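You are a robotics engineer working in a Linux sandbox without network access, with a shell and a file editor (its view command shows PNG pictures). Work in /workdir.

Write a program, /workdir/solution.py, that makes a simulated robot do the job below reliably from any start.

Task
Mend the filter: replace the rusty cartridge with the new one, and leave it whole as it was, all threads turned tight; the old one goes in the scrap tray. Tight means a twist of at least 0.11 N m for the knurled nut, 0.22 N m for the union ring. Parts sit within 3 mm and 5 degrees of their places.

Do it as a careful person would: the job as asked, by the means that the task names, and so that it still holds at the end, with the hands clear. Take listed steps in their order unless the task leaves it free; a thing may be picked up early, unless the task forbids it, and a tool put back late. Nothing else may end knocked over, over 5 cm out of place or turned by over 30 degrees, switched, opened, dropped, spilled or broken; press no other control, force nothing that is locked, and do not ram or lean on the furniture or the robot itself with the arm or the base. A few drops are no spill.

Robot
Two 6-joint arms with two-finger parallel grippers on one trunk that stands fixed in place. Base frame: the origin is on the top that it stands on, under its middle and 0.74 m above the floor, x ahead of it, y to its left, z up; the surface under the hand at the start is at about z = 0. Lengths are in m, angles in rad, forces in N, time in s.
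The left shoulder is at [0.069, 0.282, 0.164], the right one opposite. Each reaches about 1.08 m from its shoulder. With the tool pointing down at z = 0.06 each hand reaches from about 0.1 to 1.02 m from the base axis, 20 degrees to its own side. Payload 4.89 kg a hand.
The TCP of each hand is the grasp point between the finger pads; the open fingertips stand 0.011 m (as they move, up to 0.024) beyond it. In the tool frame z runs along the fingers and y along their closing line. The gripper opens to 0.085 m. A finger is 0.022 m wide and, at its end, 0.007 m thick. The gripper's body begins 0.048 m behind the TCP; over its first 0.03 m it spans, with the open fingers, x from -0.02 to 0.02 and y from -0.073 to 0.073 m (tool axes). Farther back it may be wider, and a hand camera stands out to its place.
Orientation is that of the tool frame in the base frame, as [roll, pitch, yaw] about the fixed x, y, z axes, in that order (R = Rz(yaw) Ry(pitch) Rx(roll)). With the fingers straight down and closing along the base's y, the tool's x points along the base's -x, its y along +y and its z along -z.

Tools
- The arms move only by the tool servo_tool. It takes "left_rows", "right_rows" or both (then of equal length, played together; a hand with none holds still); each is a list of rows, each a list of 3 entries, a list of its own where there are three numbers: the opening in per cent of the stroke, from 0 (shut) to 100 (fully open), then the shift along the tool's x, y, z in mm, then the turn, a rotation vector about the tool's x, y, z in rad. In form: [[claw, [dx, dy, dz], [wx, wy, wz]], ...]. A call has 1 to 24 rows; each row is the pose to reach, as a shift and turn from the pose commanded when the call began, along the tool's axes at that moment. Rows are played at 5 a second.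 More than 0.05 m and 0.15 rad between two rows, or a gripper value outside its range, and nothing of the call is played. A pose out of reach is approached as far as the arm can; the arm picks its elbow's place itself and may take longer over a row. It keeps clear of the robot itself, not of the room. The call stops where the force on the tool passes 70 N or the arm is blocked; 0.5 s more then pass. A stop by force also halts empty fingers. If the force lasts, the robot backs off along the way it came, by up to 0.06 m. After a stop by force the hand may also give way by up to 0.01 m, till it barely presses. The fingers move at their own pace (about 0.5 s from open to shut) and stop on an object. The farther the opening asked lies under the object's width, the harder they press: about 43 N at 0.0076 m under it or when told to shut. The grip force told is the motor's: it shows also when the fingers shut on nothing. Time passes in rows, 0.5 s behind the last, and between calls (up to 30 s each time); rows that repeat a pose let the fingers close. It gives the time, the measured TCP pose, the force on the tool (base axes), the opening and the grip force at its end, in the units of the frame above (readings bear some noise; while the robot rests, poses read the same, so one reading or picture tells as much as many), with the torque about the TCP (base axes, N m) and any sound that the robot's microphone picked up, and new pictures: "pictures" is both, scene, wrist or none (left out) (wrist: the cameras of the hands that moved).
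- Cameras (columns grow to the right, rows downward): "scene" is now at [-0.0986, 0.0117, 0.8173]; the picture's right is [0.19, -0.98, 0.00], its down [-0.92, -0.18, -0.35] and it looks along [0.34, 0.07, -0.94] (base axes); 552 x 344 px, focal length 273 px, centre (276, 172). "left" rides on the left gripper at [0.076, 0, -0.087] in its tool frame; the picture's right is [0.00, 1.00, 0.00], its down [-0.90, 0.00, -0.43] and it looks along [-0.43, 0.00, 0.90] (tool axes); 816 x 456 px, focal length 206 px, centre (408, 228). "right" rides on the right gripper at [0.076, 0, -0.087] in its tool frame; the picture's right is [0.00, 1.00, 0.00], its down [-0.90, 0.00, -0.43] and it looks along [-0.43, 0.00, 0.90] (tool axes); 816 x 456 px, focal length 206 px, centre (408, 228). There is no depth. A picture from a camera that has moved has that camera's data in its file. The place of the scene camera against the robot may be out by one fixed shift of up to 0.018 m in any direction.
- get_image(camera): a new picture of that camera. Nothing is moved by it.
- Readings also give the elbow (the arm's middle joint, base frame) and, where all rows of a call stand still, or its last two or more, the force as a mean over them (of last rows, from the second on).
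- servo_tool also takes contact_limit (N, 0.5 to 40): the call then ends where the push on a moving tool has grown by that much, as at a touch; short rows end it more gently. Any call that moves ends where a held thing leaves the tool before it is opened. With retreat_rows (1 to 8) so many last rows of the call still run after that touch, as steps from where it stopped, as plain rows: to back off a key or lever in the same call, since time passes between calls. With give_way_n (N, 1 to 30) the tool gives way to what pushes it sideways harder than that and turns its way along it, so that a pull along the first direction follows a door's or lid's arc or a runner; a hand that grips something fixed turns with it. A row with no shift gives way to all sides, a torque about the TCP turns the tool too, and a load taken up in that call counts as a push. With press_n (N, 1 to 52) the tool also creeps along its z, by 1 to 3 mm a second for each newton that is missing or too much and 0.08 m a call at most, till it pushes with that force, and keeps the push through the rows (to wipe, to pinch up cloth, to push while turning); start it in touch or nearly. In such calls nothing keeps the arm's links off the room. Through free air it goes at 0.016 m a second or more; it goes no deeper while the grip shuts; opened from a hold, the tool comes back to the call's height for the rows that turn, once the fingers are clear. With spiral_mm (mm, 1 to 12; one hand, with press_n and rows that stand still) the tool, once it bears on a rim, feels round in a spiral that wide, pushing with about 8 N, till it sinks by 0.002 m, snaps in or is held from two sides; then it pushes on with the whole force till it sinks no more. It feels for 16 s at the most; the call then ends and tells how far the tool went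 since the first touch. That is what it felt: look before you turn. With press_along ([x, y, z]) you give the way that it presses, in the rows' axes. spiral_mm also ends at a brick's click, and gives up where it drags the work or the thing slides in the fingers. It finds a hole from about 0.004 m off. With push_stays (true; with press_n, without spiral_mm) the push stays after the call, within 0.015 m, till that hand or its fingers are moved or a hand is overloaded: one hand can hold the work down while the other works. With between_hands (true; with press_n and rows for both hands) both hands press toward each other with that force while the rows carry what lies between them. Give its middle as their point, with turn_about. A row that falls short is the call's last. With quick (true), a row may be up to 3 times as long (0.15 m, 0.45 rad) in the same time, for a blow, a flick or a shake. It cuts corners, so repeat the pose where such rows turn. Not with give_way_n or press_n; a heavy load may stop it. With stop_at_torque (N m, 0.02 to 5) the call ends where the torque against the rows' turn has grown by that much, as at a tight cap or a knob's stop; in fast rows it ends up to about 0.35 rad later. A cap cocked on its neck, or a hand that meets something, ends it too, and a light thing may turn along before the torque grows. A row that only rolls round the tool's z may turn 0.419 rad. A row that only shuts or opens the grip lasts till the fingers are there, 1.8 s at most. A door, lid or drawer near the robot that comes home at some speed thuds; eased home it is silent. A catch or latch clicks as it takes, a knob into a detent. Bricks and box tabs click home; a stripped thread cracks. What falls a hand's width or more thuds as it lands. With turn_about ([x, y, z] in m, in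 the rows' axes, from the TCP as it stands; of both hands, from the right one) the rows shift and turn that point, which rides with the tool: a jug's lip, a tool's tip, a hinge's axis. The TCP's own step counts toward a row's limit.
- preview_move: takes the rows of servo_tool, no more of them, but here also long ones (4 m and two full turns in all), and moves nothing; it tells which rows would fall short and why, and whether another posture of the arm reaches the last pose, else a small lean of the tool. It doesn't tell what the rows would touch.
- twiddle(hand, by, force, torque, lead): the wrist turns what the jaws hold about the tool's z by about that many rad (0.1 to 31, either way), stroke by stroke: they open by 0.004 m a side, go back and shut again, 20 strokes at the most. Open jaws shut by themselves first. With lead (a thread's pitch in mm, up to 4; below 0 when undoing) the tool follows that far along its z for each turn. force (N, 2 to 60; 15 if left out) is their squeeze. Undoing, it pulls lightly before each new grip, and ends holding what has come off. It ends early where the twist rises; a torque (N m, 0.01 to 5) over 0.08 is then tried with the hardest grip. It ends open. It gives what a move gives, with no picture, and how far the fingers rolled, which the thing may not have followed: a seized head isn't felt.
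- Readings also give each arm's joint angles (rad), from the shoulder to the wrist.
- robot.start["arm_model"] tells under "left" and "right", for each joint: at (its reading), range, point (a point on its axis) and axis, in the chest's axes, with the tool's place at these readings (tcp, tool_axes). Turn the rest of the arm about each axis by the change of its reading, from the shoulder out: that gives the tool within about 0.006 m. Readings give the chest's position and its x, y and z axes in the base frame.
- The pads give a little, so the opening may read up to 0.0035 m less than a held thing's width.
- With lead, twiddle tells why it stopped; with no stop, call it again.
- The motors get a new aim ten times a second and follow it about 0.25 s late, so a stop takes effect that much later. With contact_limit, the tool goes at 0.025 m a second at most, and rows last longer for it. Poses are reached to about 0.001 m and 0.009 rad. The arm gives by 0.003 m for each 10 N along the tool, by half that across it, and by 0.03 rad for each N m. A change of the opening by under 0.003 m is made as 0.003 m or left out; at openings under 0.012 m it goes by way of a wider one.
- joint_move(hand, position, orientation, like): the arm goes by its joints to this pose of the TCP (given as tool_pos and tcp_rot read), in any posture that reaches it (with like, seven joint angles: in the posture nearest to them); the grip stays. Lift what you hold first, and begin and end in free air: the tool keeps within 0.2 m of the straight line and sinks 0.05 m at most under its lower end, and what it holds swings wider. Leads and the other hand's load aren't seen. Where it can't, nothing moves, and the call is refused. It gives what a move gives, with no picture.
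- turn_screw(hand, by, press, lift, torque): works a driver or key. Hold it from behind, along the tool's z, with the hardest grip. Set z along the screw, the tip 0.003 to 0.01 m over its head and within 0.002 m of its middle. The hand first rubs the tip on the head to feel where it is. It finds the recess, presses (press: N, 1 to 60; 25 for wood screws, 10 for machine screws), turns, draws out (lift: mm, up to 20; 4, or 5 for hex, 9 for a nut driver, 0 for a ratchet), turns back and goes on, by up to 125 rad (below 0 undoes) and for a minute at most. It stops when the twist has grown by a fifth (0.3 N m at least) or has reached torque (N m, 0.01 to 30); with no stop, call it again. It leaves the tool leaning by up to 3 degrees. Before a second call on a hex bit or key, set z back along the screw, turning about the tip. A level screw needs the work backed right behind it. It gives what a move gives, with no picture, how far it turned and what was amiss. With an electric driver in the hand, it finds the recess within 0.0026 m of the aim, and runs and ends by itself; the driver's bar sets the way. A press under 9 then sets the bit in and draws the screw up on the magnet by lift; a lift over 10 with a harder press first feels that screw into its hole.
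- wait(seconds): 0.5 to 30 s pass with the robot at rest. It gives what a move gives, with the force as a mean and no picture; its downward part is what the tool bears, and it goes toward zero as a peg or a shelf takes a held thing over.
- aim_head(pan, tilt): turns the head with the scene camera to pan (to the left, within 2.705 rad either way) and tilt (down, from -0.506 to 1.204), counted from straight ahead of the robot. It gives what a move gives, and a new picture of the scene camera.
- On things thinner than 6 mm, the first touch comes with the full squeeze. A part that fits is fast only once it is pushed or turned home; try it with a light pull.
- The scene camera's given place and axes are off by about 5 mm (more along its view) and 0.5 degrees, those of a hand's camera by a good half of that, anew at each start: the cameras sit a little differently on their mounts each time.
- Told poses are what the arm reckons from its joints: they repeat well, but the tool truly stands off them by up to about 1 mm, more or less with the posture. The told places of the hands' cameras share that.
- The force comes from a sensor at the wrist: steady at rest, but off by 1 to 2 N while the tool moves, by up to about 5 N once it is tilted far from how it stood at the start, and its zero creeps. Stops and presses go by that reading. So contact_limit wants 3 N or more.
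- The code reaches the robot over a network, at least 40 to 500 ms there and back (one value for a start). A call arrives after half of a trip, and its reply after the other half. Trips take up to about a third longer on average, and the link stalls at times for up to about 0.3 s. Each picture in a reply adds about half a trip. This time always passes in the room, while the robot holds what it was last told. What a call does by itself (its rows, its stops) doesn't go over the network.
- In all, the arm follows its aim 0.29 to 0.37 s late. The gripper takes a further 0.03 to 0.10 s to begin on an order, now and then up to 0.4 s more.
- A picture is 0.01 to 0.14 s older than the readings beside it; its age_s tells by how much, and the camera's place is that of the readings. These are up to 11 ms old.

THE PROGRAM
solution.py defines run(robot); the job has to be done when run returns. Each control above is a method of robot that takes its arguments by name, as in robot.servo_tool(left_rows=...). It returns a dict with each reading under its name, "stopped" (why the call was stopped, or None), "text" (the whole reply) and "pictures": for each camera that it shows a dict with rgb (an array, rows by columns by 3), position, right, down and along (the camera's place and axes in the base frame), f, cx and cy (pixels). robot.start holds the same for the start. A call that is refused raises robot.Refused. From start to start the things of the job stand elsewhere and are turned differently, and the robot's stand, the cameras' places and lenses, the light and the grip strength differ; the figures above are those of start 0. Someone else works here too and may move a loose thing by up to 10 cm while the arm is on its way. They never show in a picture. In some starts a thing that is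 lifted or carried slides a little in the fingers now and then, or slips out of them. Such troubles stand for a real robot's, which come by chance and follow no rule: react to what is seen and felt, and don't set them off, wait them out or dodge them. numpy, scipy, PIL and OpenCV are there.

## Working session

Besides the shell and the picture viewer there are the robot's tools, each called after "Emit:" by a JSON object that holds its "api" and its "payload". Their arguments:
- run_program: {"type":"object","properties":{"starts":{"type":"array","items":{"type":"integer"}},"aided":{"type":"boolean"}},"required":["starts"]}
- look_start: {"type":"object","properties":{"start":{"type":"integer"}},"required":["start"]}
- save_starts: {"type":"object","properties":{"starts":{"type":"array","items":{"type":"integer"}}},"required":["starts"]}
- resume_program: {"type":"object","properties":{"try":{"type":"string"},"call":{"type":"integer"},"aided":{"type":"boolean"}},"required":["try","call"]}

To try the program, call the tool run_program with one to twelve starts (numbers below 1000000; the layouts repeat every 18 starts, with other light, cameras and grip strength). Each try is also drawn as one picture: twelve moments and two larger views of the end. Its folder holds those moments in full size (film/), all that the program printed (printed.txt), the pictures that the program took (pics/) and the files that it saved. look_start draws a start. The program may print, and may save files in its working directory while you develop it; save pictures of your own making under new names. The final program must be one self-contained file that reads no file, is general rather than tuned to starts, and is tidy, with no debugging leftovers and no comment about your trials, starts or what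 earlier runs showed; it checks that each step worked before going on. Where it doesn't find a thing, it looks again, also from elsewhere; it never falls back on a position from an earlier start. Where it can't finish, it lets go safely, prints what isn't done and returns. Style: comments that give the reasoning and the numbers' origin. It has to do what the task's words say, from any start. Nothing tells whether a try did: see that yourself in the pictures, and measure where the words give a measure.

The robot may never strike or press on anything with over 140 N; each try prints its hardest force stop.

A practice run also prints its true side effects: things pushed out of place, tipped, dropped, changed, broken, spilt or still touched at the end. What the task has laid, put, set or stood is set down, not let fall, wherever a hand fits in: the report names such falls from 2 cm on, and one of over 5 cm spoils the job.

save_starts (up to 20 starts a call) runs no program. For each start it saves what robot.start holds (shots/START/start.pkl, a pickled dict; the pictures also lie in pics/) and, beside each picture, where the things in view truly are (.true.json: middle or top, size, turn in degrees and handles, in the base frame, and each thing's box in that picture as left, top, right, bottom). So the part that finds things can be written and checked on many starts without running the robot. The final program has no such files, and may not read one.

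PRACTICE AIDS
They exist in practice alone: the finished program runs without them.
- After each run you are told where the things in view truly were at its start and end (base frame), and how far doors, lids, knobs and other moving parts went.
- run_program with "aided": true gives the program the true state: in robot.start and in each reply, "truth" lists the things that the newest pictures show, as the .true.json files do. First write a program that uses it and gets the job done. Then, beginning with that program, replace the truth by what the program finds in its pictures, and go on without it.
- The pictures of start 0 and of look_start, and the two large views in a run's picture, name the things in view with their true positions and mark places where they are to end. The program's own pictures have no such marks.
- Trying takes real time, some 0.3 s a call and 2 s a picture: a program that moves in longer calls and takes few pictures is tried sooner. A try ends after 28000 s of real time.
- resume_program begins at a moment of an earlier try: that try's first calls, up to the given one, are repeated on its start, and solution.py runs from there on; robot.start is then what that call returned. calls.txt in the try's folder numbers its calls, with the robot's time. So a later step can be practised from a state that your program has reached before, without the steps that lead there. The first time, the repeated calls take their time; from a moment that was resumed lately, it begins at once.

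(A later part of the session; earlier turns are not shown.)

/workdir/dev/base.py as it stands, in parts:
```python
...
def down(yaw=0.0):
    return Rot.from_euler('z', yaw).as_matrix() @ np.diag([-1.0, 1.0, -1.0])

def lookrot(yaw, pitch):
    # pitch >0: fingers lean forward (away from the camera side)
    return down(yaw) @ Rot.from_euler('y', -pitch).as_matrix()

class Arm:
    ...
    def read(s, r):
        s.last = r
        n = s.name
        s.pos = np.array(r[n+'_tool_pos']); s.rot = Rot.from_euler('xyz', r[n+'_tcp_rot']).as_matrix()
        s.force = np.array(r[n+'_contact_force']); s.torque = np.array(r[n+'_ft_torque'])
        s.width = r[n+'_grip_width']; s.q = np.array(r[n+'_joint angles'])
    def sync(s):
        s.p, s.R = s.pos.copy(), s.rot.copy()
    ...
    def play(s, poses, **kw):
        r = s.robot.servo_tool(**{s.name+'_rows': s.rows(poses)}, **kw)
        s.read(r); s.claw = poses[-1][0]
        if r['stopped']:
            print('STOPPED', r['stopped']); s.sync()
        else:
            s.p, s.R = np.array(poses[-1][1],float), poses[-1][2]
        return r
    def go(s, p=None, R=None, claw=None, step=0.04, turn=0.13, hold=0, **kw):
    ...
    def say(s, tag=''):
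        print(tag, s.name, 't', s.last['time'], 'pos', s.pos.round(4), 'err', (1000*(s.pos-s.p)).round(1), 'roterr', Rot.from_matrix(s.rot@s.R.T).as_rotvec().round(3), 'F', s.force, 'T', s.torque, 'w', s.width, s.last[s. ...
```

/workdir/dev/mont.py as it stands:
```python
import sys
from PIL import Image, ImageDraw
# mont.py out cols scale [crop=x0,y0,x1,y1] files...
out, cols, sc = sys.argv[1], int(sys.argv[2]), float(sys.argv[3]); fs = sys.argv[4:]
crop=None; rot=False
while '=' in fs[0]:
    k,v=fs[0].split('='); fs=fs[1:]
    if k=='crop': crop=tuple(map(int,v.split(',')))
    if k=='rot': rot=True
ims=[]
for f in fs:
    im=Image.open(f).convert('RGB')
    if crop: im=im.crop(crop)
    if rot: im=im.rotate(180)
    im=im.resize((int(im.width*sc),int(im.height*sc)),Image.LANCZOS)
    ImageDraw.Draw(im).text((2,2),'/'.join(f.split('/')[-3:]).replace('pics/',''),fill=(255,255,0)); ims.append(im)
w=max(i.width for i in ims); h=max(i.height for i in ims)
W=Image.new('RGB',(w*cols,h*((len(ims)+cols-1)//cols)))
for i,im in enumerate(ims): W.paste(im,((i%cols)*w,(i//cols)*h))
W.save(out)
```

View /workdir/v2.png

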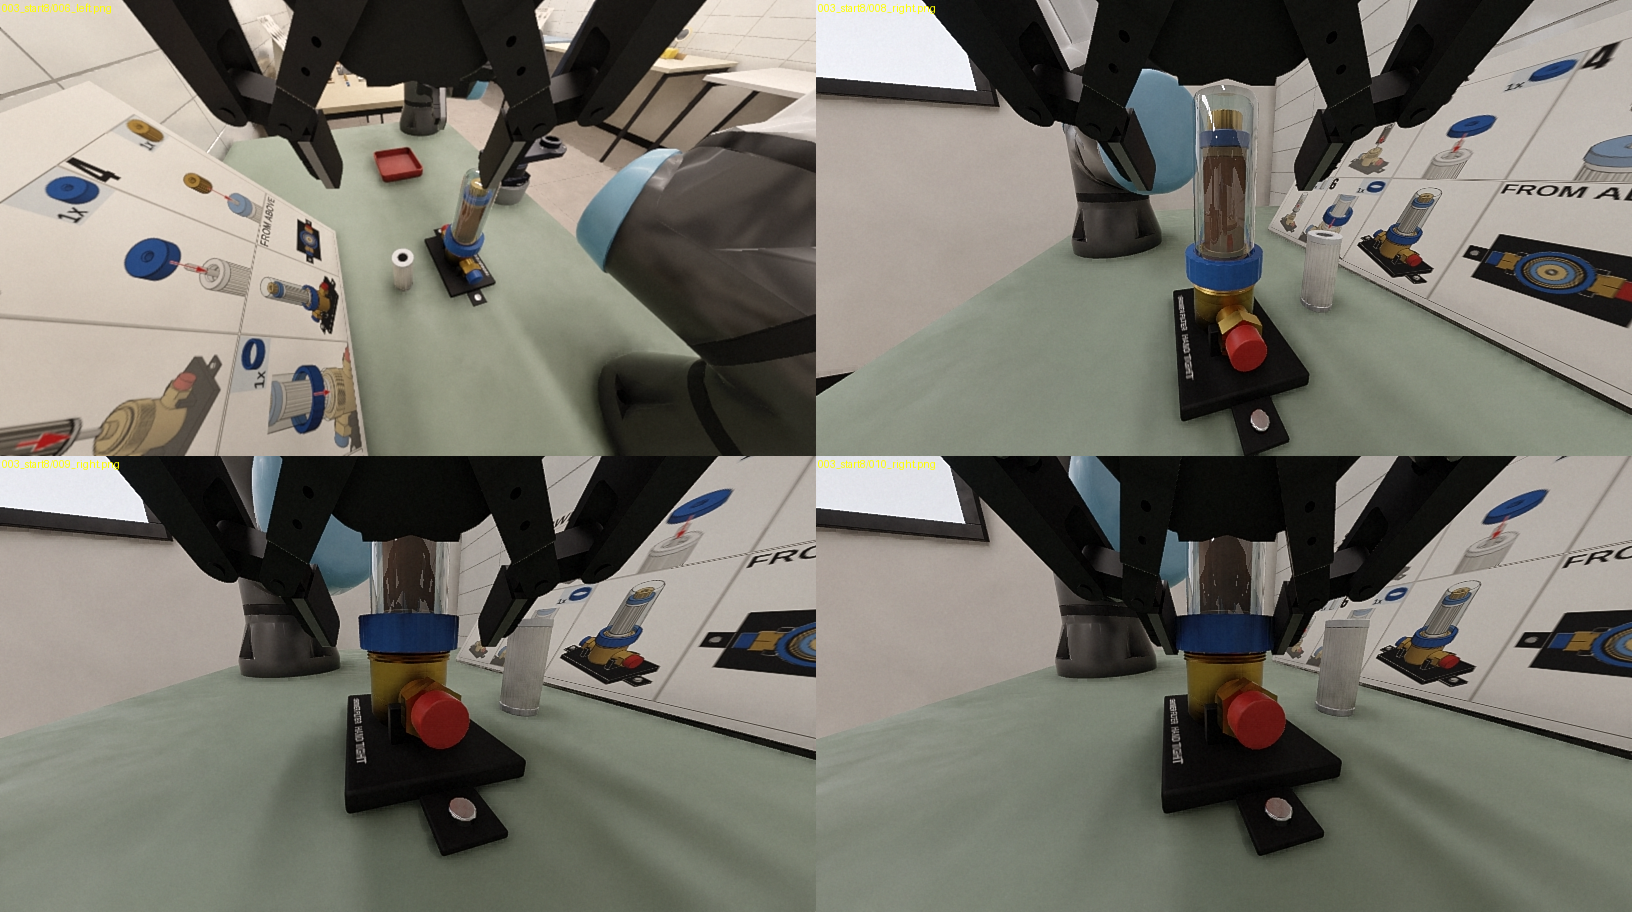

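```bash
cd /workdir; cat >> dev/base.py <<'EOF'
    def brief(s, tag=''):
        mf = s.last.get(s.name+'_mean force')
        print(tag, 't', s.last['time'], 'pos', s.pos.round(4), 'err', (1000*(s.pos-s.p)).round(1), 'F', s.force if mf is None else mf, 'T', s.torque, 'w', s.width, s.last[s.name+'_grip_force'])
def truth(r):
    return {t['name']+('_top' if 'top' in t else ''): t for t in r.get('truth',[])}
def show(r, names=('union ring','filter bowl')):
    t=truth(r)
    print('   ', [(n,t[n]['centre'],t[n]['yaw'],t[n]['tilt']) for n in names if n in t], [l for l in r['text'].split('\n') if not l.startswith(('left_','right_','chest','head','time','right joints','left joints'))])
TH=np.radians(50)
def side(c, phi, z, back=0.0):
    R=lookrot(phi,TH)
    p=np.array([c[0],c[1],z])-R@np.array([-0.003,0,0.010])-back*np.array([np.cos(phi),np.sin(phi),0])
    return p,R
def arc(a,c,p0,p1,z0,z1,claw,step=0.1,hold=0,**kw):
    n=int(np.ceil(abs(p1-p0)/step))
    poses=[(claw,*side(c,p0+(p1-p0)*k/n,z0+(z1-z0)*k/n)) for k in range(1,n+1)]
    return a.play(poses+[poses[-1]]*hold,**kw)
EOF
cat > dev/e3.py <<'EOF'
def run(robot):
    a = Arm(robot,'right'); b = Arm(robot,'left')
    c=np.array([0.19,0.15])
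    a.go([0.22,0.0,0.36], down(0))
    p0,p1=np.radians(65),np.radians(125)
    r=a.go(*side(c,p0,0.22,0.04))
    r=a.go(*side(c,p0,0.13,0.02))
    z=0.067
    r=a.go(*side(c,p0,z),step=0.01,contact_limit=8,hold=3); a.brief(); 
    for k in range(20):
        r=a.go(claw=60,hold=3); a.brief('grip')
        r=arc(a,c,p0,p1,z,z+0.0003,60,hold=3,pictures='wrist'); a.brief('%d'%k); show(r)
        r=a.go(a.p+[0,0,0.002],hold=3); a.brief('pull')
        r=a.go(a.p-[0,0,0.002],hold=1)
        r=a.go(claw=90,hold=3); a.brief('open')
        z+=0.0003
        r=arc(a,c,p1,p0,z,z,90,step=0.14)
EOF
cat dev/base.py dev/e3.py > solution.py
```

```text
(no output)
```

Emit:
{"api": "run_program", "payload": {"starts": [8], "aided": true}}

```text
start 8: the program ran to its end; ended at 249 s after 124 calls; force stops 0; side effects: none; picture: runs/004_start8/film.png
truly, at the start (base frame, m): new cartridge middle [0.292, 0.163, 0.038], turned 134.0 degrees; end disc middle [0.19, 0.15, 0.15], turned -90.0 degrees; filter bowl middle [0.19, 0.15, 0.122], turned -90.0 degrees; knurled nut middle [0.19, 0.15, 0.161], turned -90.0 degrees; union ring middle [0.19, 0.15, 0.065], turned -90.0 degrees; rusty cartridge middle [0.19, 0.15, 0.109], turned -90.0 degrees; scrap tray top [0.21, -0.18, 0.004], turned -90.0 degrees; leaflet middle [0.48, 0.231, 0.133], turned -88.0 degrees
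truly, at the end (base frame, m): new cartridge middle [0.292, 0.163, 0.038], turned 134.0 degrees; end disc middle [0.19, 0.15, 0.15], turned -90.0 degrees; filter bowl middle [0.19, 0.15, 0.122], turned -90.0 degrees; knurled nut middle [0.19, 0.15, 0.161], turned -90.0 degrees; union ring middle [0.19, 0.15, 0.071], turned 34.0 degrees; rusty cartridge middle [0.19, 0.15, 0.109], turned -90.0 degrees; scrap tray top [0.21, -0.18, 0.004], turned -90.0 degrees; leaflet middle [0.48, 0.231, 0.133], turned -88.0 degrees; scrap tray middle [0.21, -0.18, 0.013], turned -90.0 degrees
7, -3.77, -7.08] T [ 0.27 -0.01 -0.33] w 0.0583 32.2
open t 199.3 pos [0.1954 0.1434 0.0756] err [-0.1  1.3 -0.3] F [-2.39, -0.79, -2.03] T [ 0.18  0.03 -0.25] w 0.0763 0.1
grip t 203.3 pos [0.1863 0.1418 0.0752] err [ 0.4  0.5 -0.7] F [-1.54, -0.99, 0.62] T [ 0.02 -0.06 -0.29] w 0.0589 31.3
16 t 206.8 pos [0.1954 0.1423 0.0757] err [-0.1  0.2 -0.5] F [-1.44, -0.25, -1.44] T [ 0.19 -0.06 -0.34] w 0.0589 32.1
    [('union ring', [0.19, 0.15, 0.071], -147.0, 0), ('filter bowl', [0.19, 0.15, 0.122], -90.0, 0)] []
pull t 208.3 pos [0.1954 0.1424 0.0758] err [-0.1  0.3 -2.4] F [-0.98, -1.39, -9.09] T [ 0.21 -0.08 -0.34] w 0.0589 31.5
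open t 211.0 pos [0.1954 0.1424 0.0757] err [-0.1  0.3 -0.5] F [-2.49, -0.86, -1.83] T [ 0.2  -0.05 -0.35] w 0.0769 0.0
grip t 215.1 pos [0.1861 0.1417 0.0762] err [ 0.2  0.4 -0. ] F [-1.15, -2.67, 1.76] T [ 0.05 -0.12 -0.39] w 0.0589 32.1
17 t 218.6 pos [0.1954 0.1422 0.0767] err [-0.1  0.1  0.2] F [-2.04, 0.53, -0.85] T [ 0.2  -0.1  -0.41] w 0.0589 32.0
    [('union ring', [0.19, 0.15, 0.071], -87.0, 0), ('filter bowl', [0.19, 0.15, 0.122], -90.0, 0)] []
pull t 220.1 pos [0.1954 0.1422 0.0767] err [-0.1  0.1 -1.8] F [-2.21, -0.44, -5.26] T [ 0.2  -0.09 -0.39] w 0.0589 32.0
open t 222.8 pos [0.1956 0.1423 0.0756] err [ 0.1  0.2 -0.9] F [-2.95, -0.51, -1.14] T [ 0.16 -0.11 -0.4 ] w 0.0769 0.2
grip t 226.8 pos [0.1862 0.1423 0.0763] err [ 0.3  1.  -0.2] F [0.94, -1.05, 1.35] T [ 0.07 -0.04 -0.3 ] w 0.0583 32.3
18 t 230.2 pos [0.1944 0.1431 0.0765] err [-1.1  1.  -0.3] F [-2.39, -0.1, -1.78] T [ 0.18 -0.04 -0.33] w 0.0583 32.1
    [('union ring', [0.19, 0.15, 0.071], -26.0, 0), ('filter bowl', [0.19, 0.15, 0.122], -90.0, 0)] []
pull t 231.8 pos [0.1947 0.1433 0.0777] err [-0.8  1.2 -1.1] F [-2.62, 0.06, -1.71] T [ 0.12 -0.08 -0.32] w 0.0583 32.1
open t 234.5 pos [0.1951 0.1432 0.0756] err [-0.4  1.1 -1.2] F [-3.15, -0.66, -1.7] T [ 0.2  -0.08 -0.38] w 0.0763 0.2
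grip t 239.1 pos [0.1861 0.1419 0.0759] err [ 0.2  0.6 -0.9] F [-1.79, -1.24, -0.3] T [ 0.13 -0.05 -0.28] w 0.0589 32.1
19 t 242.5 pos [0.1952 0.1425 0.0772] err [-0.3  0.4  0.1] F [-2.63, -1.11, -2.07] T [ 0.24 -0.1  -0.44] w 0.0589 32.0
    [('union ring', [0.19, 0.15, 0.072], 34.0, 0), ('filter bowl', [0.19, 0.15, 0.122], -90.0, 0)] []
pull t 244.0 pos [0.1953 0.1424 0.078 ] err [-0.2  0.3 -1.1] F [-3.06, -0.92, -2.06] T [ 0.25 -0.05 -0.39] w 0.0589 31.6
open t 246.8 pos [0.1952 0.1426 0.0761] err [-0.3  0.5 -1. ] F [-2.59, -0.71, -1.17] T [ 0.19 -0.05 -0.33] w 0.0769 0.0
```

```bash
cd /workdir; cat runs/004_start8/printed.txt | cut -c1-200 | head -64
```

```text
 t 10.2 pos [0.1862 0.1412 0.0707] err [ 0.3 -0.1 -0.4] F [-1.63, -1.02, 0.18] T [ 0.04 -0.03 -0.29] w 0.0853 0.0
grip t 11.8 pos [0.1859 0.141  0.0711] err [-0.  -0.3 -0. ] F [-2.24, -1.12, 1.43] T [ 0.15 -0.38 -0.26] w 0.0583 32.1
0 t 15.4 pos [0.1959 0.1417 0.0714] err [ 0.4 -0.4 -0. ] F [-2.03, -6.12, -1.43] T [ 0.19 -0.37 -0.4 ] w 0.0583 31.5
    [('union ring', [0.19, 0.15, 0.065], -30.0, 0), ('filter bowl', [0.19, 0.15, 0.122], -90.0, 0)] []
pull t 16.9 pos [0.1959 0.1418 0.0714] err [ 0.4 -0.3 -2. ] F [-1.4, -5.94, -3.66] T [ 0.05 -0.33 -0.36] w 0.0583 32.1
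open t 20.9 pos [0.1959 0.1417 0.0714] err [ 0.4 -0.4 -0. ] F [-2.31, -1.03, -1.31] T [ 0.15 -0.08 -0.34] w 0.0769 0.0
grip t 25.2 pos [0.1858 0.1409 0.0713] err [-0.1 -0.4 -0.1] F [-0.8, -2.07, 0.06] T [ 0.06  0.03 -0.25] w 0.0589 32.5
1 t 28.7 pos [0.1959 0.1417 0.0717] err [ 0.4 -0.4 -0. ] F [-1.45, -4.94, -1.55] T [ 0.11  0.13 -0.4 ] w 0.0589 32.0
    [('union ring', [0.19, 0.15, 0.066], 30.0, 0), ('filter bowl', [0.19, 0.15, 0.122], -90.0, 0)] []
pull t 30.2 pos [0.1959 0.1418 0.0717] err [ 0.4 -0.3 -2. ] F [-0.66, -4.96, -4.16] T [ 0.26  0.15 -0.34] w 0.0589 31.9
open t 33.0 pos [0.1956 0.1424 0.0714] err [ 0.1  0.3 -0.3] F [-2.62, -1.58, -1.25] T [ 0.22 -0.08 -0.38] w 0.0769 0.1
grip t 37.1 pos [0.1859 0.1415 0.0721] err [-0.   0.2  0.4] F [-2.16, -0.25, 1.47] T [ 0.29 -0.21 -0.3 ] w 0.0589 31.9
2 t 40.6 pos [0.1955 0.1423 0.0723] err [0.  0.2 0.3] F [-1.42, 0.49, -0.96] T [-0.09  0.27 -0.31] w 0.0589 32.2
    [('union ring', [0.19, 0.15, 0.066], 89.0, 0), ('filter bowl', [0.19, 0.15, 0.122], -90.0, 0)] []
pull t 42.1 pos [0.1955 0.1423 0.0723] err [ 0.   0.2 -1.7] F [-1.03, 0.59, -4.96] T [ 0.05  0.05 -0.31] w 0.0589 32.6
open t 45.7 pos [0.1955 0.1423 0.0722] err [0.  0.2 0.2] F [-3.14, -0.28, -1.34] T [ 0.18 -0.08 -0.36] w 0.0772 0.1
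grip t 49.7 pos [0.1862 0.1416 0.0716] err [ 0.3  0.3 -0.4] F [-1.4, -0.96, 0.6] T [-0.11  0.07 -0.32] w 0.0583 32.0
3 t 53.2 pos [0.1954 0.1425 0.072 ] err [-0.1  0.4 -0.3] F [-1.89, -0.12, -0.89] T [ 0.15 -0.31 -0.35] w 0.0583 32.4
    [('union ring', [0.19, 0.15, 0.066], 150.0, 0), ('filter bowl', [0.19, 0.15, 0.122], -90.0, 0)] []
pull t 54.7 pos [0.1954 0.1426 0.072 ] err [-0.1  0.5 -2.3] F [-0.74, -0.55, -8.58] T [ 0.23 -0.17 -0.34] w 0.0583 32.5
open t 57.4 pos [0.1954 0.1426 0.072 ] err [-0.1  0.5 -0.3] F [-2.96, -0.39, -1.92] T [ 0.2  -0.08 -0.38] w 0.0769 0.1
grip t 61.5 pos [0.1858 0.1413 0.0726] err [-0.1 -0.   0.3] F [-1.92, -0.38, 0.61] T [ 0.03 -0.11 -0.34] w 0.0589 32.1
4 t 65.0 pos [0.1953 0.1421 0.0727] err [-0.2 -0.   0.1] F [-2.75, -0.23, -1.46] T [ 0.18 -0.4  -0.38] w 0.0589 32.4
    [('union ring', [0.19, 0.15, 0.067], -151.0, 0), ('filter bowl', [0.19, 0.15, 0.122], -90.0, 0)] []
pull t 66.5 pos [0.1953 0.1421 0.0727] err [-0.2 -0.  -1.9] F [-2.42, -1.33, -8.38] T [ 0.24 -0.49 -0.43] w 0.0589 32.3
open t 69.4 pos [0.1954 0.1422 0.0727] err [-0.1  0.1  0.1] F [-2.62, -1.18, -2.14] T [ 0.25 -0.02 -0.34] w 0.0769 0.0
grip t 73.3 pos [0.186  0.1412 0.0724] err [ 0.1 -0.1 -0.2] F [-0.78, -1.09, 1.07] T [ 0.33 -0.14 -0.2 ] w 0.0589 32.2
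5 t 76.8 pos [0.1959 0.1419 0.0731] err [ 0.4 -0.2  0.2] F [-2.26, 0.46, -0.85] T [ 0.42  0.25 -0.38] w 0.0589 32.2
    [('union ring', [0.19, 0.15, 0.067], -90.0, 0), ('filter bowl', [0.19, 0.15, 0.122], -90.0, 0)] []
pull t 78.3 pos [0.1959 0.1419 0.0731] err [ 0.4 -0.2 -1.8] F [-0.65, -0.26, -6.82] T [ 0.08 -0.26 -0.37] w 0.0589 31.6
open t 81.0 pos [0.1959 0.142  0.0731] err [ 0.4 -0.1  0.2] F [-2.77, -0.91, -1.93] T [ 0.24 -0.08 -0.4 ] w 0.0769 0.0
grip t 85.1 pos [0.1862 0.1415 0.0728] err [ 0.3  0.2 -0.1] F [-2.07, -0.55, 1.96] T [-0.18  0.14 -0.35] w 0.0583 32.3
6 t 88.5 pos [0.1954 0.1423 0.0734] err [-0.1  0.2  0.2] F [-2.27, -0.03, -1.25] T [ 0.25 -0.06 -0.41] w 0.0583 31.6
    [('union ring', [0.19, 0.15, 0.067], -30.0, 0), ('filter bowl', [0.19, 0.15, 0.122], -90.0, 0)] []
pull t 90.0 pos [0.1955 0.1423 0.0734] err [ 0.   0.2 -1.8] F [-2.36, -0.84, -5.41] T [ 0.2  -0.11 -0.42] w 0.0583 32.7
open t 92.8 pos [0.1957 0.1424 0.0724] err [ 0.2  0.3 -0.8] F [-2.49, -0.6, -1.55] T [ 0.25  0.01 -0.31] w 0.0769 0.1
grip t 96.9 pos [0.1862 0.1416 0.0732] err [ 0.3  0.3 -0. ] F [-0.68, -0.88, 0.79] T [ 0.04 -0.05 -0.33] w 0.0589 32.1
7 t 100.3 pos [0.1953 0.1424 0.0734] err [-0.2  0.3 -0.1] F [-1.12, -0.23, -1.54] T [ 0.3   0.03 -0.31] w 0.0589 32.4
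    [('union ring', [0.19, 0.15, 0.068], 30.0, 0), ('filter bowl', [0.19, 0.15, 0.122], -90.0, 0)] []
pull t 101.8 pos [0.1953 0.1424 0.0735] err [-0.2  0.3 -2. ] F [-1.33, -1.11, -5.77] T [ 0.29 -0.01 -0.32] w 0.0589 32.1
open t 104.6 pos [0.1953 0.1424 0.0734] err [-0.2  0.3 -0.1] F [-2.15, -0.88, -2.16] T [ 0.26  0.02 -0.32] w 0.0769 0.0
grip t 108.5 pos [0.1862 0.1416 0.0738] err [0.3 0.3 0.3] F [-0.56, -1.99, 0.1] T [ 0.54  0.06 -0.28] w 0.0589 32.4
8 t 112.0 pos [0.1956 0.1423 0.0739] err [0.1 0.2 0.1] F [-1.69, -0.04, -1.12] T [ 0.27 -0.05 -0.42] w 0.0589 32.2
    [('union ring', [0.19, 0.15, 0.068], 92.0, 0), ('filter bowl', [0.19, 0.15, 0.122], -90.0, 0)] []
pull t 113.5 pos [0.1956 0.1423 0.0739] err [ 0.1  0.2 -1.9] F [-2.14, -1.05, -5.19] T [ 0.23 -0.08 -0.43] w 0.0589 32.2
open t 116.2 pos [0.1956 0.1427 0.0733] err [ 0.1  0.6 -0.5] F [-2.59, -0.97, -1.31] T [ 0.27 -0.02 -0.35] w 0.0769 0.1
grip t 120.2 pos [0.1858 0.1411 0.0734] err [-0.1 -0.2 -0.4] F [-1.11, -2.38, -0.02] T [ 0.1  -0.05 -0.29] w 0.0583 32.1
9 t 123.7 pos [0.1958 0.1421 0.0738] err [ 0.3 -0.  -0.3] F [-2.29, -2.07, -1.56] T [ 0.19 -0.09 -0.38] w 0.0583 31.9
    [('union ring', [0.19, 0.15, 0.068], 152.0, 0), ('filter bowl', [0.19, 0.15, 0.122], -90.0, 0)] []
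pull t 125.2 pos [0.1957 0.1421 0.0739] err [ 0.2 -0.  -2.2] F [-1.92, -3.77, -6.86] T [ 0.25 -0.1  -0.37] w 0.0583 32.2
open t 127.9 pos [0.1955 0.1431 0.074 ] err [ 0.   1.  -0.1] F [-2.6, -0.89, -1.4] T [ 0.14 -0.05 -0.3 ] w 0.0763 0.1
grip t 132.0 pos [0.186  0.1416 0.074 ] err [ 0.1  0.3 -0.1] F [-1.82, -0.47, 0.44] T [ 0.04  0.   -0.28] w 0.0589 31.1
10 t 135.5 pos [0.1954 0.1424 0.0745] err [-0.1  0.3  0.1] F [-1.37, 0.67, -0.97] T [ 0.17 -0.02 -0.29] w 0.0589 31.9
    [('union ring', [0.19, 0.15, 0.069], -148.0, 0), ('filter bowl', [0.19, 0.15, 0.122], -90.0, 0)] []
pull t 137.0 pos [0.1954 0.1424 0.0745] err [-0.1  0.3 -1.9] F [-1.38, -0.01, -4.85] T [ 0.07 -0.06 -0.28] w 0.0589 32.4
open t 139.7 pos [0.1955 0.1426 0.0737] err [ 0.   0.5 -0.7] F [-1.98, 0.09, -1.44] T [ 0.11 -0.01 -0.23] w 0.0769 0.0
grip t 144.1 pos [0.1859 0.1412 0.074 ] err [-0.  -0.1 -0.4] F [-0.01, -2.85, 0.13] T [ 0.12  0.02 -0.24] w 0.0589 32.0
11 t 147.5 pos [0.1956 0.1419 0.0747] err [ 0.1 -0.2 -0. ] F [-2.12, -4.61, -1.44] T [ 0.14 -0.06 -0.37] w 0.0589 32.3
    [('union ring', [0.19, 0.15, 0.069], -88.0, 0), ('filter bowl', [0.19, 0.15, 0.122], -90.0, 0)] []
pull t 149.1 pos [0.1956 0.142  0.0747] err [ 0.1 -0.1 -2. ] F [-0.43, -3.82, -6.69] T [ 0.15  0.29 -0.31] w 0.0589 32.9
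open t 152.2 pos [0.1956 0.142  0.0746] err [ 0.1 -0.1 -0.1] F [-2.22, -0.53, -1.67] T [ 0.18 -0.01 -0.3 ] w 0.0769 0.1
grip t 156.2 pos [0.1861 0.1415 0.0746] err [ 0.2  0.2 -0.1] F [0.08, -0.74, 0.19] T [ 0.09  0.   -0.23] w 0.0583 32.1
12 t 159.6 pos [0.1956 0.1421 0.0751] err [ 0.1 -0.   0.1] F [-2.19, -0.53, -1.94] T [ 0.26 -0.08 -0.41] w 0.0583 31.7
    [('union ring', [0.19, 0.15, 0.069], -28.0, 0), ('filter bowl', [0.19, 0.15, 0.122], -90.0, 0)] []
```

```bash
cd /workdir
cat > dev/e4.py <<'EOF'
ALL=('union ring','filter bowl','knurled nut','end disc','rusty cartridge','new cartridge')
def run(robot):
    a = Arm(robot,'right')
    c=np.array([0.19,0.15])
    a.go(claw=100)
    a.go(*side(c,np.radians(65),0.22,0.03))
    Y=np.pi/2
    a.go([*c,0.24],down(Y))
    a.go([*c,0.160],claw=75,hold=2); a.brief('at bowl')
    r=a.go(claw=40,hold=3,pictures='wrist'); a.brief('grip bowl'); show(r)
    r=a.go([*c,0.180],step=0.005,hold=3,pictures='wrist'); a.brief('lift'); show(r)
    r=a.go([*c,0.295],step=0.02,hold=3,pictures='wrist'); a.brief('lift'); show(r)
    B=[0.33,-0.10]
    a.go([*B,0.295]); a.go([*B,0.115])
    r=a.go([*B,0.085],step=0.004,contact_limit=5,pictures='wrist'); a.brief('down'); show(r)
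    r=a.go(claw=75,hold=3,pictures='wrist'); a.brief('open'); show(r)
    a.go([*B,0.22]); 
    r=a.go([*c,0.22],claw=45,hold=2,pictures='wrist'); show(r,ALL)
    r=a.go([*c,0.181],hold=3,pictures='wrist'); a.brief('at nut')
    for k in range(3):
        r=robot.twiddle(hand='right',by=-6.28*1.5,force=20,torque=0.5,lead=-1.0); a.read(r); a.sync(); a.say('tw'); show(r,ALL)
        r=robot.get_image(camera='right'); show(r,ALL)
        if a.last['right_grip_force']>5: break
EOF
cat dev/base.py dev/e4.py > solution.py
```

```text
(no output)
```

Emit:
{"api": "resume_program", "payload": {"try": "004_start8", "call": 124, "aided": true}}

```text
start 8: the program ran to its end; ended at 422 s after 20 calls; force stops 0; side effects: none; picture: runs/005_start8/film.png
truly, at the start (base frame, m): new cartridge middle [0.292, 0.163, 0.038], turned 134.0 degrees; end disc middle [0.19, 0.15, 0.15], turned -90.0 degrees; filter bowl middle [0.19, 0.15, 0.122], turned -90.0 degrees; knurled nut middle [0.19, 0.15, 0.161], turned -90.0 degrees; union ring middle [0.19, 0.15, 0.065], turned -90.0 degrees; rusty cartridge middle [0.19, 0.15, 0.109], turned -90.0 degrees; scrap tray top [0.21, -0.18, 0.004], turned -90.0 degrees; leaflet middle [0.48, 0.231, 0.133], turned -88.0 degrees
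truly, at the end (base frame, m): new cartridge middle [0.292, 0.163, 0.038], turned 134.0 degrees; end disc middle [0.19, 0.15, 0.151], turned -90.0 degrees; filter bowl middle [0.331, -0.1, 0.056], turned -90.0 degrees; knurled nut middle [0.19, 0.15, 0.165], turned 88.0 degrees; union ring middle [0.331, -0.1, 0.009], turned 35.0 degrees; rusty cartridge middle [0.19, 0.15, 0.109], turned -90.0 degrees; scrap tray top [0.21, -0.18, 0.004], turned -90.0 degrees; leaflet middle [0.48, 0.231, 0.133], turned -88.0 degrees; scrap tray middle [0.21, -0.18, 0.013], turned -90.0 degrees
0.0387 0.1
tw right t 324.9 pos [0.1901 0.15   0.1826] err [0. 0. 0.] roterr [0. 0. 0.] F [ 0.8  0.5 -0.3] T [-0.08  0.09 -0.02] w 0.0347 0.0 q [ 1.115  0.257  0.     1.709  1.962  1.573 -0.45 ]
    [('union ring', [0.331, -0.1, 0.009], 35.0, 0), ('filter bowl', [0.331, -0.1, 0.056], -90.0, 0), ('knurled nut', [0.19, 0.15, 0.162], 89.0, 0), ('end disc', [0.19, 0.15, 0.151], -90.0, 0), ('rusty cartridge', [0.19, 0.15, 0.109], -90.0, 0), ('new cartridge', [0.292, 0.163, 0.038], 134.0, 0)] ['fingers rolled: -9.425', 'strokes: 5']
    [('union ring', [0.331, -0.1, 0.009], 35.0, 0), ('filter bowl', [0.331, -0.1, 0.056], -90.0, 0), ('knurled nut', [0.19, 0.15, 0.162], 89.0, 0), ('end disc', [0.19, 0.15, 0.151], -90.0, 0), ('rusty cartridge', [0.19, 0.15, 0.109], -90.0, 0), ('new cartridge', [0.292, 0.163, 0.038], 134.0, 0)] ['taken']
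tw right t 372.8 pos [0.1898 0.1499 0.1843] err [0. 0. 0.] roterr [0. 0. 0.] F [ 1.   0.4 -0.5] T [-0.08  0.14 -0.01] w 0.0347 0.0 q [ 1.119  0.255  0.     1.705  1.957  1.581 -0.44 ]
    [('union ring', [0.331, -0.1, 0.009], 35.0, 0), ('filter bowl', [0.331, -0.1, 0.056], -90.0, 0), ('knurled nut', [0.19, 0.15, 0.164], -91.0, 0), ('end disc', [0.19, 0.15, 0.151], -90.0, 0), ('rusty cartridge', [0.19, 0.15, 0.109], -90.0, 0), ('new cartridge', [0.292, 0.163, 0.038], 134.0, 0)] ['fingers rolled: -9.425', 'strokes: 5']
    [('union ring', [0.331, -0.1, 0.009], 35.0, 0), ('filter bowl', [0.331, -0.1, 0.056], -90.0, 0), ('knurled nut', [0.19, 0.15, 0.164], -91.0, 0), ('end disc', [0.19, 0.15, 0.151], -90.0, 0), ('rusty cartridge', [0.19, 0.15, 0.109], -90.0, 0), ('new cartridge', [0.292, 0.163, 0.038], 134.0, 0)] ['taken']
tw right t 421.9 pos [0.1899 0.1501 0.1857] err [0. 0. 0.] roterr [0. 0. 0.] F [ 0.3 -0.1 -0.6] T [ 0.    0.02 -0.02] w 0.0347 0.1 q [ 1.122  0.253  0.     1.705  1.96   1.587 -0.433]
    [('union ring', [0.331, -0.1, 0.009], 35.0, 0), ('filter bowl', [0.331, -0.1, 0.056], -90.0, 0), ('knurled nut', [0.19, 0.15, 0.165], 88.0, 0), ('end disc', [0.19, 0.15, 0.151], -90.0, 0), ('rusty cartridge', [0.19, 0.15, 0.109], -90.0, 0), ('new cartridge', [0.292, 0.163, 0.038], 134.0, 0)] ['fingers rolled: -9.425', 'strokes: 5']
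    [('union ring', [0.331, -0.1, 0.009], 35.0, 0), ('filter bowl', [0.331, -0.1, 0.056], -90.0, 0), ('knurled nut', [0.19, 0.15, 0.165], 88.0, 0), ('end disc', [0.19, 0.15, 0.151], -90.0, 0), ('rusty cartridge', [0.19, 0.15, 0.109], -90.0, 0), ('new cartridge', [0.292, 0.163, 0.038], 134.0, 0)] ['taken']
```

```bash
cd /workdir; ls runs; cat runs/005*/printed.txt | cut -c1-700 | head -64; ls runs/005*/pics/*.png | xargs -n1 basename | tr '\n' ' '
```

```text
002_start0
003_start8
004_start8
005_start8
at bowl t 255.3 pos [0.1904 0.1501 0.1595] err [ 0.4  0.1 -0.5] F [0.77, 0.87, -0.33] T [-0.07  0.03  0.  ] w 0.0639 0.0
grip bowl t 257.0 pos [0.1904 0.1501 0.1597] err [ 0.4  0.1 -0.3] F [0.54, 0.43, 0.3] T [-0.14  0.06  0.  ] w 0.0437 29.0
    [('union ring', [0.19, 0.15, 0.071], 34.0, 0), ('filter bowl', [0.19, 0.15, 0.122], -90.0, 0)] []
lift t 259.1 pos [0.1903 0.1501 0.1793] err [ 0.3  0.1 -0.7] F [0.57, 0.56, -1.71] T [-0.09  0.06 -0.03] w 0.0437 28.7
    [('union ring', [0.19, 0.15, 0.085], 34.0, 0), ('filter bowl', [0.19, 0.15, 0.142], -90.0, 0)] []
lift t 261.6 pos [0.1906 0.1503 0.2945] err [ 0.6  0.3 -0.5] F [0.54, 0.09, -1.4] T [-0.08  0.12 -0.03] w 0.0437 28.8
    [('union ring', [0.19, 0.15, 0.2], 34.0, 0), ('filter bowl', [0.191, 0.15, 0.257], -90.0, 0)] []
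STOPPED stopped in row 8 (right hand): the force on the tool changed by as much as was asked; the commanded pose now lies on the row's line, as far along as the tool got
down t 267.7 pos [ 0.3314 -0.0993  0.0936] err [0. 0. 0.] F [0.8 0.3 1.1] T [-0.07  0.09 -0.01] w 0.0437 28.7
    [('union ring', [0.331, -0.1, 0.009], 35.0, 0), ('filter bowl', [0.331, -0.1, 0.056], -90.0, 0)] ["stopped in row 8 (right hand): the force on the tool changed by as much as was asked; the commanded pose now lies on the row's line, as far along as the tool got"]
open t 269.4 pos [ 0.3314 -0.0993  0.0935] err [ 0.   0.  -0.1] F [0.95, 0.18, 0.58] T [-0.03  0.1  -0.01] w 0.0635 0.1
    [('union ring', [0.331, -0.1, 0.009], 35.0, 0), ('filter bowl', [0.331, -0.1, 0.056], -90.0, 0)] []
    [('union ring', [0.331, -0.1, 0.009], 35.0, 0), ('filter bowl', [0.331, -0.1, 0.056], -90.0, 0), ('knurled nut', [0.19, 0.15, 0.161], -90.0, 0), ('end disc', [0.19, 0.15, 0.15], -90.0, 0), ('rusty cartridge', [0.19, 0.15, 0.109], -90.0, 0), ('new cartridge', [0.292, 0.163, 0.038], 134.0, 0)] []
at nut t 275.1 pos [0.1891 0.1498 0.1809] err [-0.9 -0.2 -0.1] F [0.99, 0.48, -0.24] T [-0.07  0.17  0.  ] w 0.0387 0.1
tw right t 324.9 pos [0.1901 0.15   0.1826] err [0. 0. 0.] roterr [0. 0. 0.] F [ 0.8  0.5 -0.3] T [-0.08  0.09 -0.02] w 0.0347 0.0 q [ 1.115  0.257  0.     1.709  1.962  1.573 -0.45 ]
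    [('union ring', [0.331, -0.1, 0.009], 35.0, 0), ('filter bowl', [0.331, -0.1, 0.056], -90.0, 0), ('knurled nut', [0.19, 0.15, 0.162], 89.0, 0), ('end disc', [0.19, 0.15, 0.151], -90.0, 0), ('rusty cartridge', [0.19, 0.15, 0.109], -90.0, 0), ('new cartridge', [0.292, 0.163, 0.038], 134.0, 0)] ['fingers rolled: -9.425', 'strokes: 5']
    [('union ring', [0.331, -0.1, 0.009], 35.0, 0), ('filter bowl', [0.331, -0.1, 0.056], -90.0, 0), ('knurled nut', [0.19, 0.15, 0.162], 89.0, 0), ('end disc', [0.19, 0.15, 0.151], -90.0, 0), ('rusty cartridge', [0.19, 0.15, 0.109], -90.0, 0), ('new cartridge', [0.292, 0.163, 0.038], 134.0, 0)] ['taken']
tw right t 372.8 pos [0.1898 0.1499 0.1843] err [0. 0. 0.] roterr [0. 0. 0.] F [ 1.   0.4 -0.5] T [-0.08  0.14 -0.01] w 0.0347 0.0 q [ 1.119  0.255  0.     1.705  1.957  1.581 -0.44 ]
    [('union ring', [0.331, -0.1, 0.009], 35.0, 0), ('filter bowl', [0.331, -0.1, 0.056], -90.0, 0), ('knurled nut', [0.19, 0.15, 0.164], -91.0, 0), ('end disc', [0.19, 0.15, 0.151], -90.0, 0), ('rusty cartridge', [0.19, 0.15, 0.109], -90.0, 0), ('new cartridge', [0.292, 0.163, 0.038], 134.0, 0)] ['fingers rolled: -9.425', 'strokes: 5']
    [('union ring', [0.331, -0.1, 0.009], 35.0, 0), ('filter bowl', [0.331, -0.1, 0.056], -90.0, 0), ('knurled nut', [0.19, 0.15, 0.164], -91.0, 0), ('end disc', [0.19, 0.15, 0.151], -90.0, 0), ('rusty cartridge', [0.19, 0.15, 0.109], -90.0, 0), ('new cartridge', [0.292, 0.163, 0.038], 134.0, 0)] ['taken']
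tw right t 421.9 pos [0.1899 0.1501 0.1857] err [0. 0. 0.] roterr [0. 0. 0.] F [ 0.3 -0.1 -0.6] T [ 0.    0.02 -0.02] w 0.0347 0.1 q [ 1.122  0.253  0.     1.705  1.96   1.587 -0.433]
    [('union ring', [0.331, -0.1, 0.009], 35.0, 0), ('filter bowl', [0.331, -0.1, 0.056], -90.0, 0), ('knurled nut', [0.19, 0.15, 0.165], 88.0, 0), ('end disc', [0.19, 0.15, 0.151], -90.0, 0), ('rusty cartridge', [0.19, 0.15, 0.109], -90.0, 0), ('new cartridge', [0.292, 0.163, 0.038], 134.0, 0)] ['fingers rolled: -9.425', 'strokes: 5']
    [('union ring', [0.331, -0.1, 0.009], 35.0, 0), ('filter bowl', [0.331, -0.1, 0.056], -90.0, 0), ('knurled nut', [0.19, 0.15, 0.165], 88.0, 0), ('end disc', [0.19, 0.15, 0.151], -90.0, 0), ('rusty cartridge', [0.19, 0.15, 0.109], -90.0, 0), ('new cartridge', [0.292, 0.163, 0.038], 134.0, 0)] ['taken']
163_right.png 164_right.png 165_right.png 168_right.png 169_right.png 172_right.png 173_right.png 176_right.png 179_right.png 182_right.png 
```

```bash
cd /workdir; P=runs/005_start8/pics; python3 dev/mont.py v2.png 3 1.5 crop=228,96,588,376 rot=1 $P/163_right.png $P/165_right.png $P/168_right.png $P/172_right.png $P/173_right.png $P/182_right.png; tail -22 runs/005_start8/calls.txt | tr '\n' ';'
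```

```text
123 246.8 s servo_tool;124 249.0 s servo_tool;125 250.1 s servo_tool;126 251.6 s servo_tool;127 253.8 s servo_tool;128 255.3 s servo_tool;129 257.0 s servo_tool;130 259.1 s servo_tool;131 261.6 s servo_tool;132 263.9 s servo_tool;133 265.6 s servo_tool;134 267.7 s servo_tool;135 269.4 s servo_tool;136 270.9 s servo_tool;137 273.6 s servo_tool;138 275.1 s servo_tool;139 324.9 s twiddle;140 324.9 s get_image;141 372.8 s twiddle;142 372.8 s get_image;143 421.9 s twiddle;144 421.9 s get_image;
```

View /workdir/v2.png

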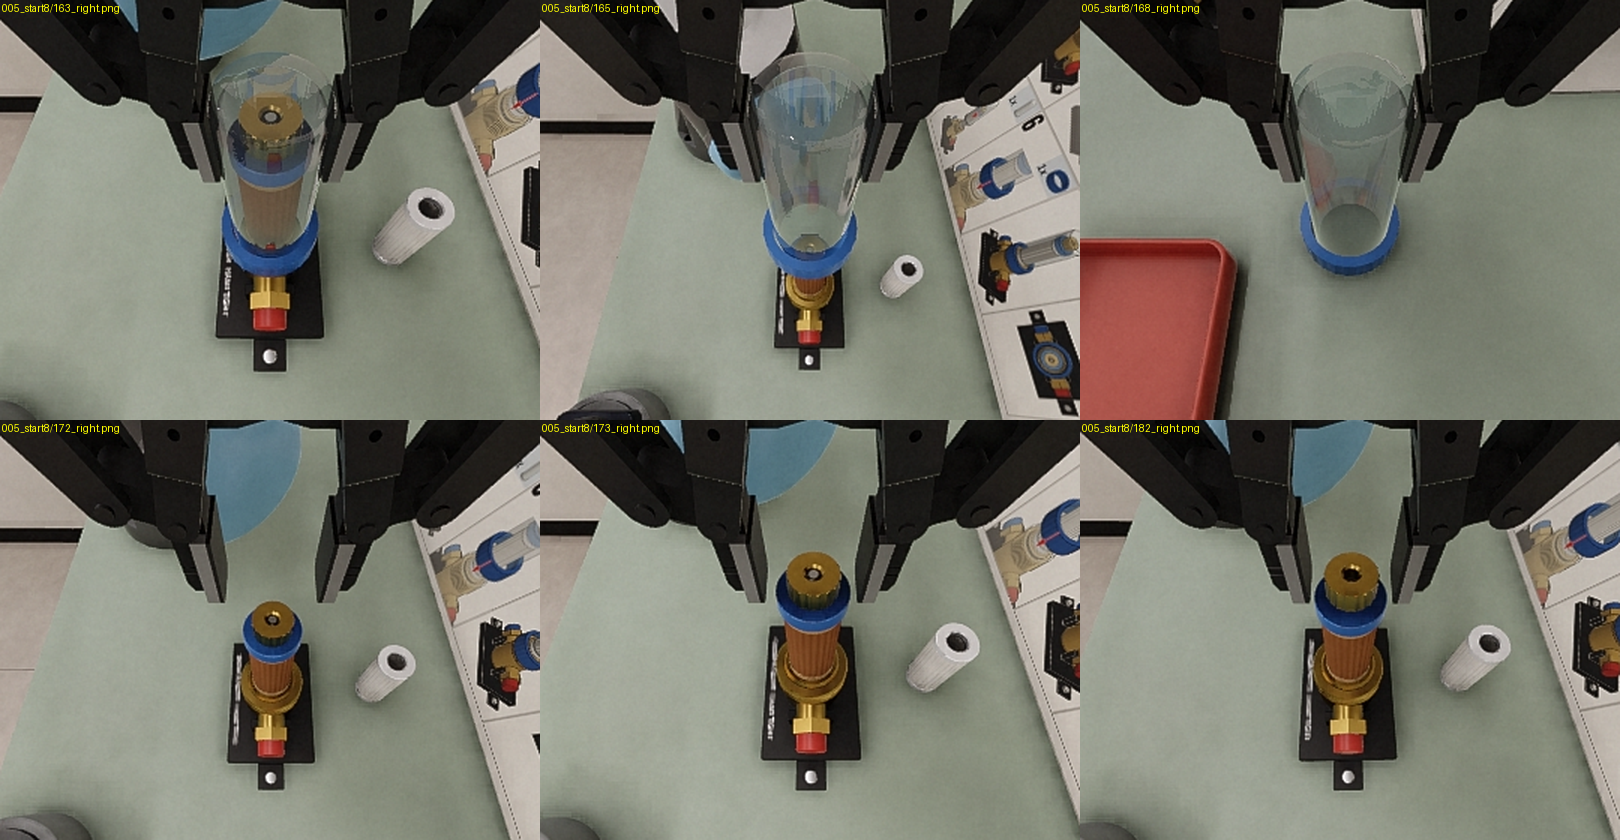

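```bash
cd /workdir; cat >> dev/base.py <<'EOF'
ALL=('union ring','filter bowl','knurled nut','end disc','rusty cartridge','new cartridge')
def spin(a,y0,y1,claw,p=None,dz=0.0,step=0.41,pre=0,hold=0,post=(),**kw):
    p=a.p.copy() if p is None else np.array(p)
    n=int(np.ceil(abs(y1-y0)/step))
    poses=[(claw,p,down(y0))]*pre+[(claw,p+[0,0,dz*k/n],down(y0+(y1-y0)*k/n)) for k in range(1,n+1)]
    poses+=[poses[-1]]*hold+[(cl,*poses[-1][1:]) for cl in post]
    rows=a.rows(poses)
    # unwrap the roll
    ys=[y0]*pre+[y0+(y1-y0)*k/n for k in range(1,n+1)]+[y1]*(hold+len(post))
    for row,y in zip(rows,ys): row[2]=[0.0,0.0,float(-(y-y0))]
    r=a.robot.servo_tool(right_rows=rows,**kw); a.read(r); a.claw=poses[-1][0]
    if r['stopped']: print('STOPPED',r['stopped']); a.sync()
    else: a.p,a.R=poses[-1][1],poses[-1][2]
    return r
EOF
cat > dev/e5.py <<'EOF'
N=('knurled nut',)
def run(robot):
    a = Arm(robot,'right')
    c=np.array([0.19,0.15])
    a.go([*c,0.1857],down(np.pi/2),claw=42,hold=2); a.brief('start')
    y0,y1=-1.7,3.9
    spin(a,np.pi/2,y0,42)
    y=y0
    for k in range(4):
        r=spin(a,y,y+1.4,15,pre=2 if k==0 else 0,dz=0.00022,hold=3); y+=1.4; a.say('q'); print(r['right_mean force'])
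    for k in range(8):
        r=a.go(a.p+[0,0,0.003],hold=3,pictures='wrist'); a.brief('pull'); show(r,N)
        if r['right_mean force'][2]>-2.5: break
        a.go(a.p-[0,0,0.003])
        r=spin(a,y1,y0,40,pre=2); a.brief('back')
        r=spin(a,y0,y1,15,pre=2,dz=0.0009,hold=3); a.brief('fwd')
    r=a.go(a.p+[0,0,0.02],step=0.005,hold=2,pictures='wrist'); a.brief('lift'); show(r,N)
    spin(a,y1,np.pi/2,15)
    r=a.go(hold=1,pictures='wrist')
    P=[0.36,-0.22]
    a.go([*P,0.21]); a.go([*P,0.04])
    r=a.go([*P,0.018],step=0.004,contact_limit=4,pictures='wrist'); a.brief('down'); show(r,N)
    r=a.go(claw=45,hold=2,pictures='wrist'); show(r,N)
    a.go([*P,0.21],claw=60); a.go([*c,0.21],pictures='wrist')
    r=a.go([*c,0.1715],hold=2,pictures='wrist'); a.brief('at disc')
    N2=('end disc','rusty cartridge')
    r=a.go(claw=25,hold=3,pictures='wrist'); a.brief('grip disc')
    r=a.go([*c,0.21],step=0.005,hold=2,pictures='wrist'); a.brief('lift'); show(r,N2)
    P=[0.36,-0.32]
    a.go([*P,0.21]); a.go([*P,0.04])
    r=a.go([*P,0.018],step=0.004,contact_limit=4,pictures='wrist'); a.brief('down'); show(r,N2)
    r=a.go(claw=60,hold=2,pictures='wrist'); show(r,N2)
    a.go([*P,0.21],claw=60); a.go([*c,0.21],pictures='wrist')
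    r=a.go([*c,0.145],hold=2,pictures='wrist'); a.brief('at cart')
    r=a.go(claw=20,hold=3,pictures='wrist'); a.brief('grip cart')
    r=a.go([*c,0.165],step=0.005,hold=3); a.brief('lift')
    r=a.go([*c,0.26],step=0.02,hold=3,pictures='wrist'); a.brief('lift'); show(r,N2)
    P=[0.21,-0.18]
    a.go([*P,0.26]); a.go([*P,0.095])
    r=a.go([*P,0.07],step=0.004,contact_limit=4,pictures='wrist'); a.brief('down'); show(r,N2)
    r=a.go(claw=60,hold=2,pictures='wrist'); show(r,N2)
    a.go([*P,0.21]); a.go([*c,0.21],pictures='wrist')
    a.go([*c,0.18],hold=2,pictures='wrist')
    a.go([0.19,0.15,0.22])
    a.go(*side(c,np.pi/2,0.15),hold=2,pictures='wrist')
    a.go(*side(c,np.pi/2,0.11,0.0),hold=2,pictures='wrist')
    r=a.go(*side(c,np.pi/2,0.21),hold=2)
    r=a.go([*c,0.22],down(np.pi/2),hold=2,pictures='both'); show(r,ALL)
EOF
cat dev/base.py dev/e5.py > solution.py
```

```text
(no output)
```

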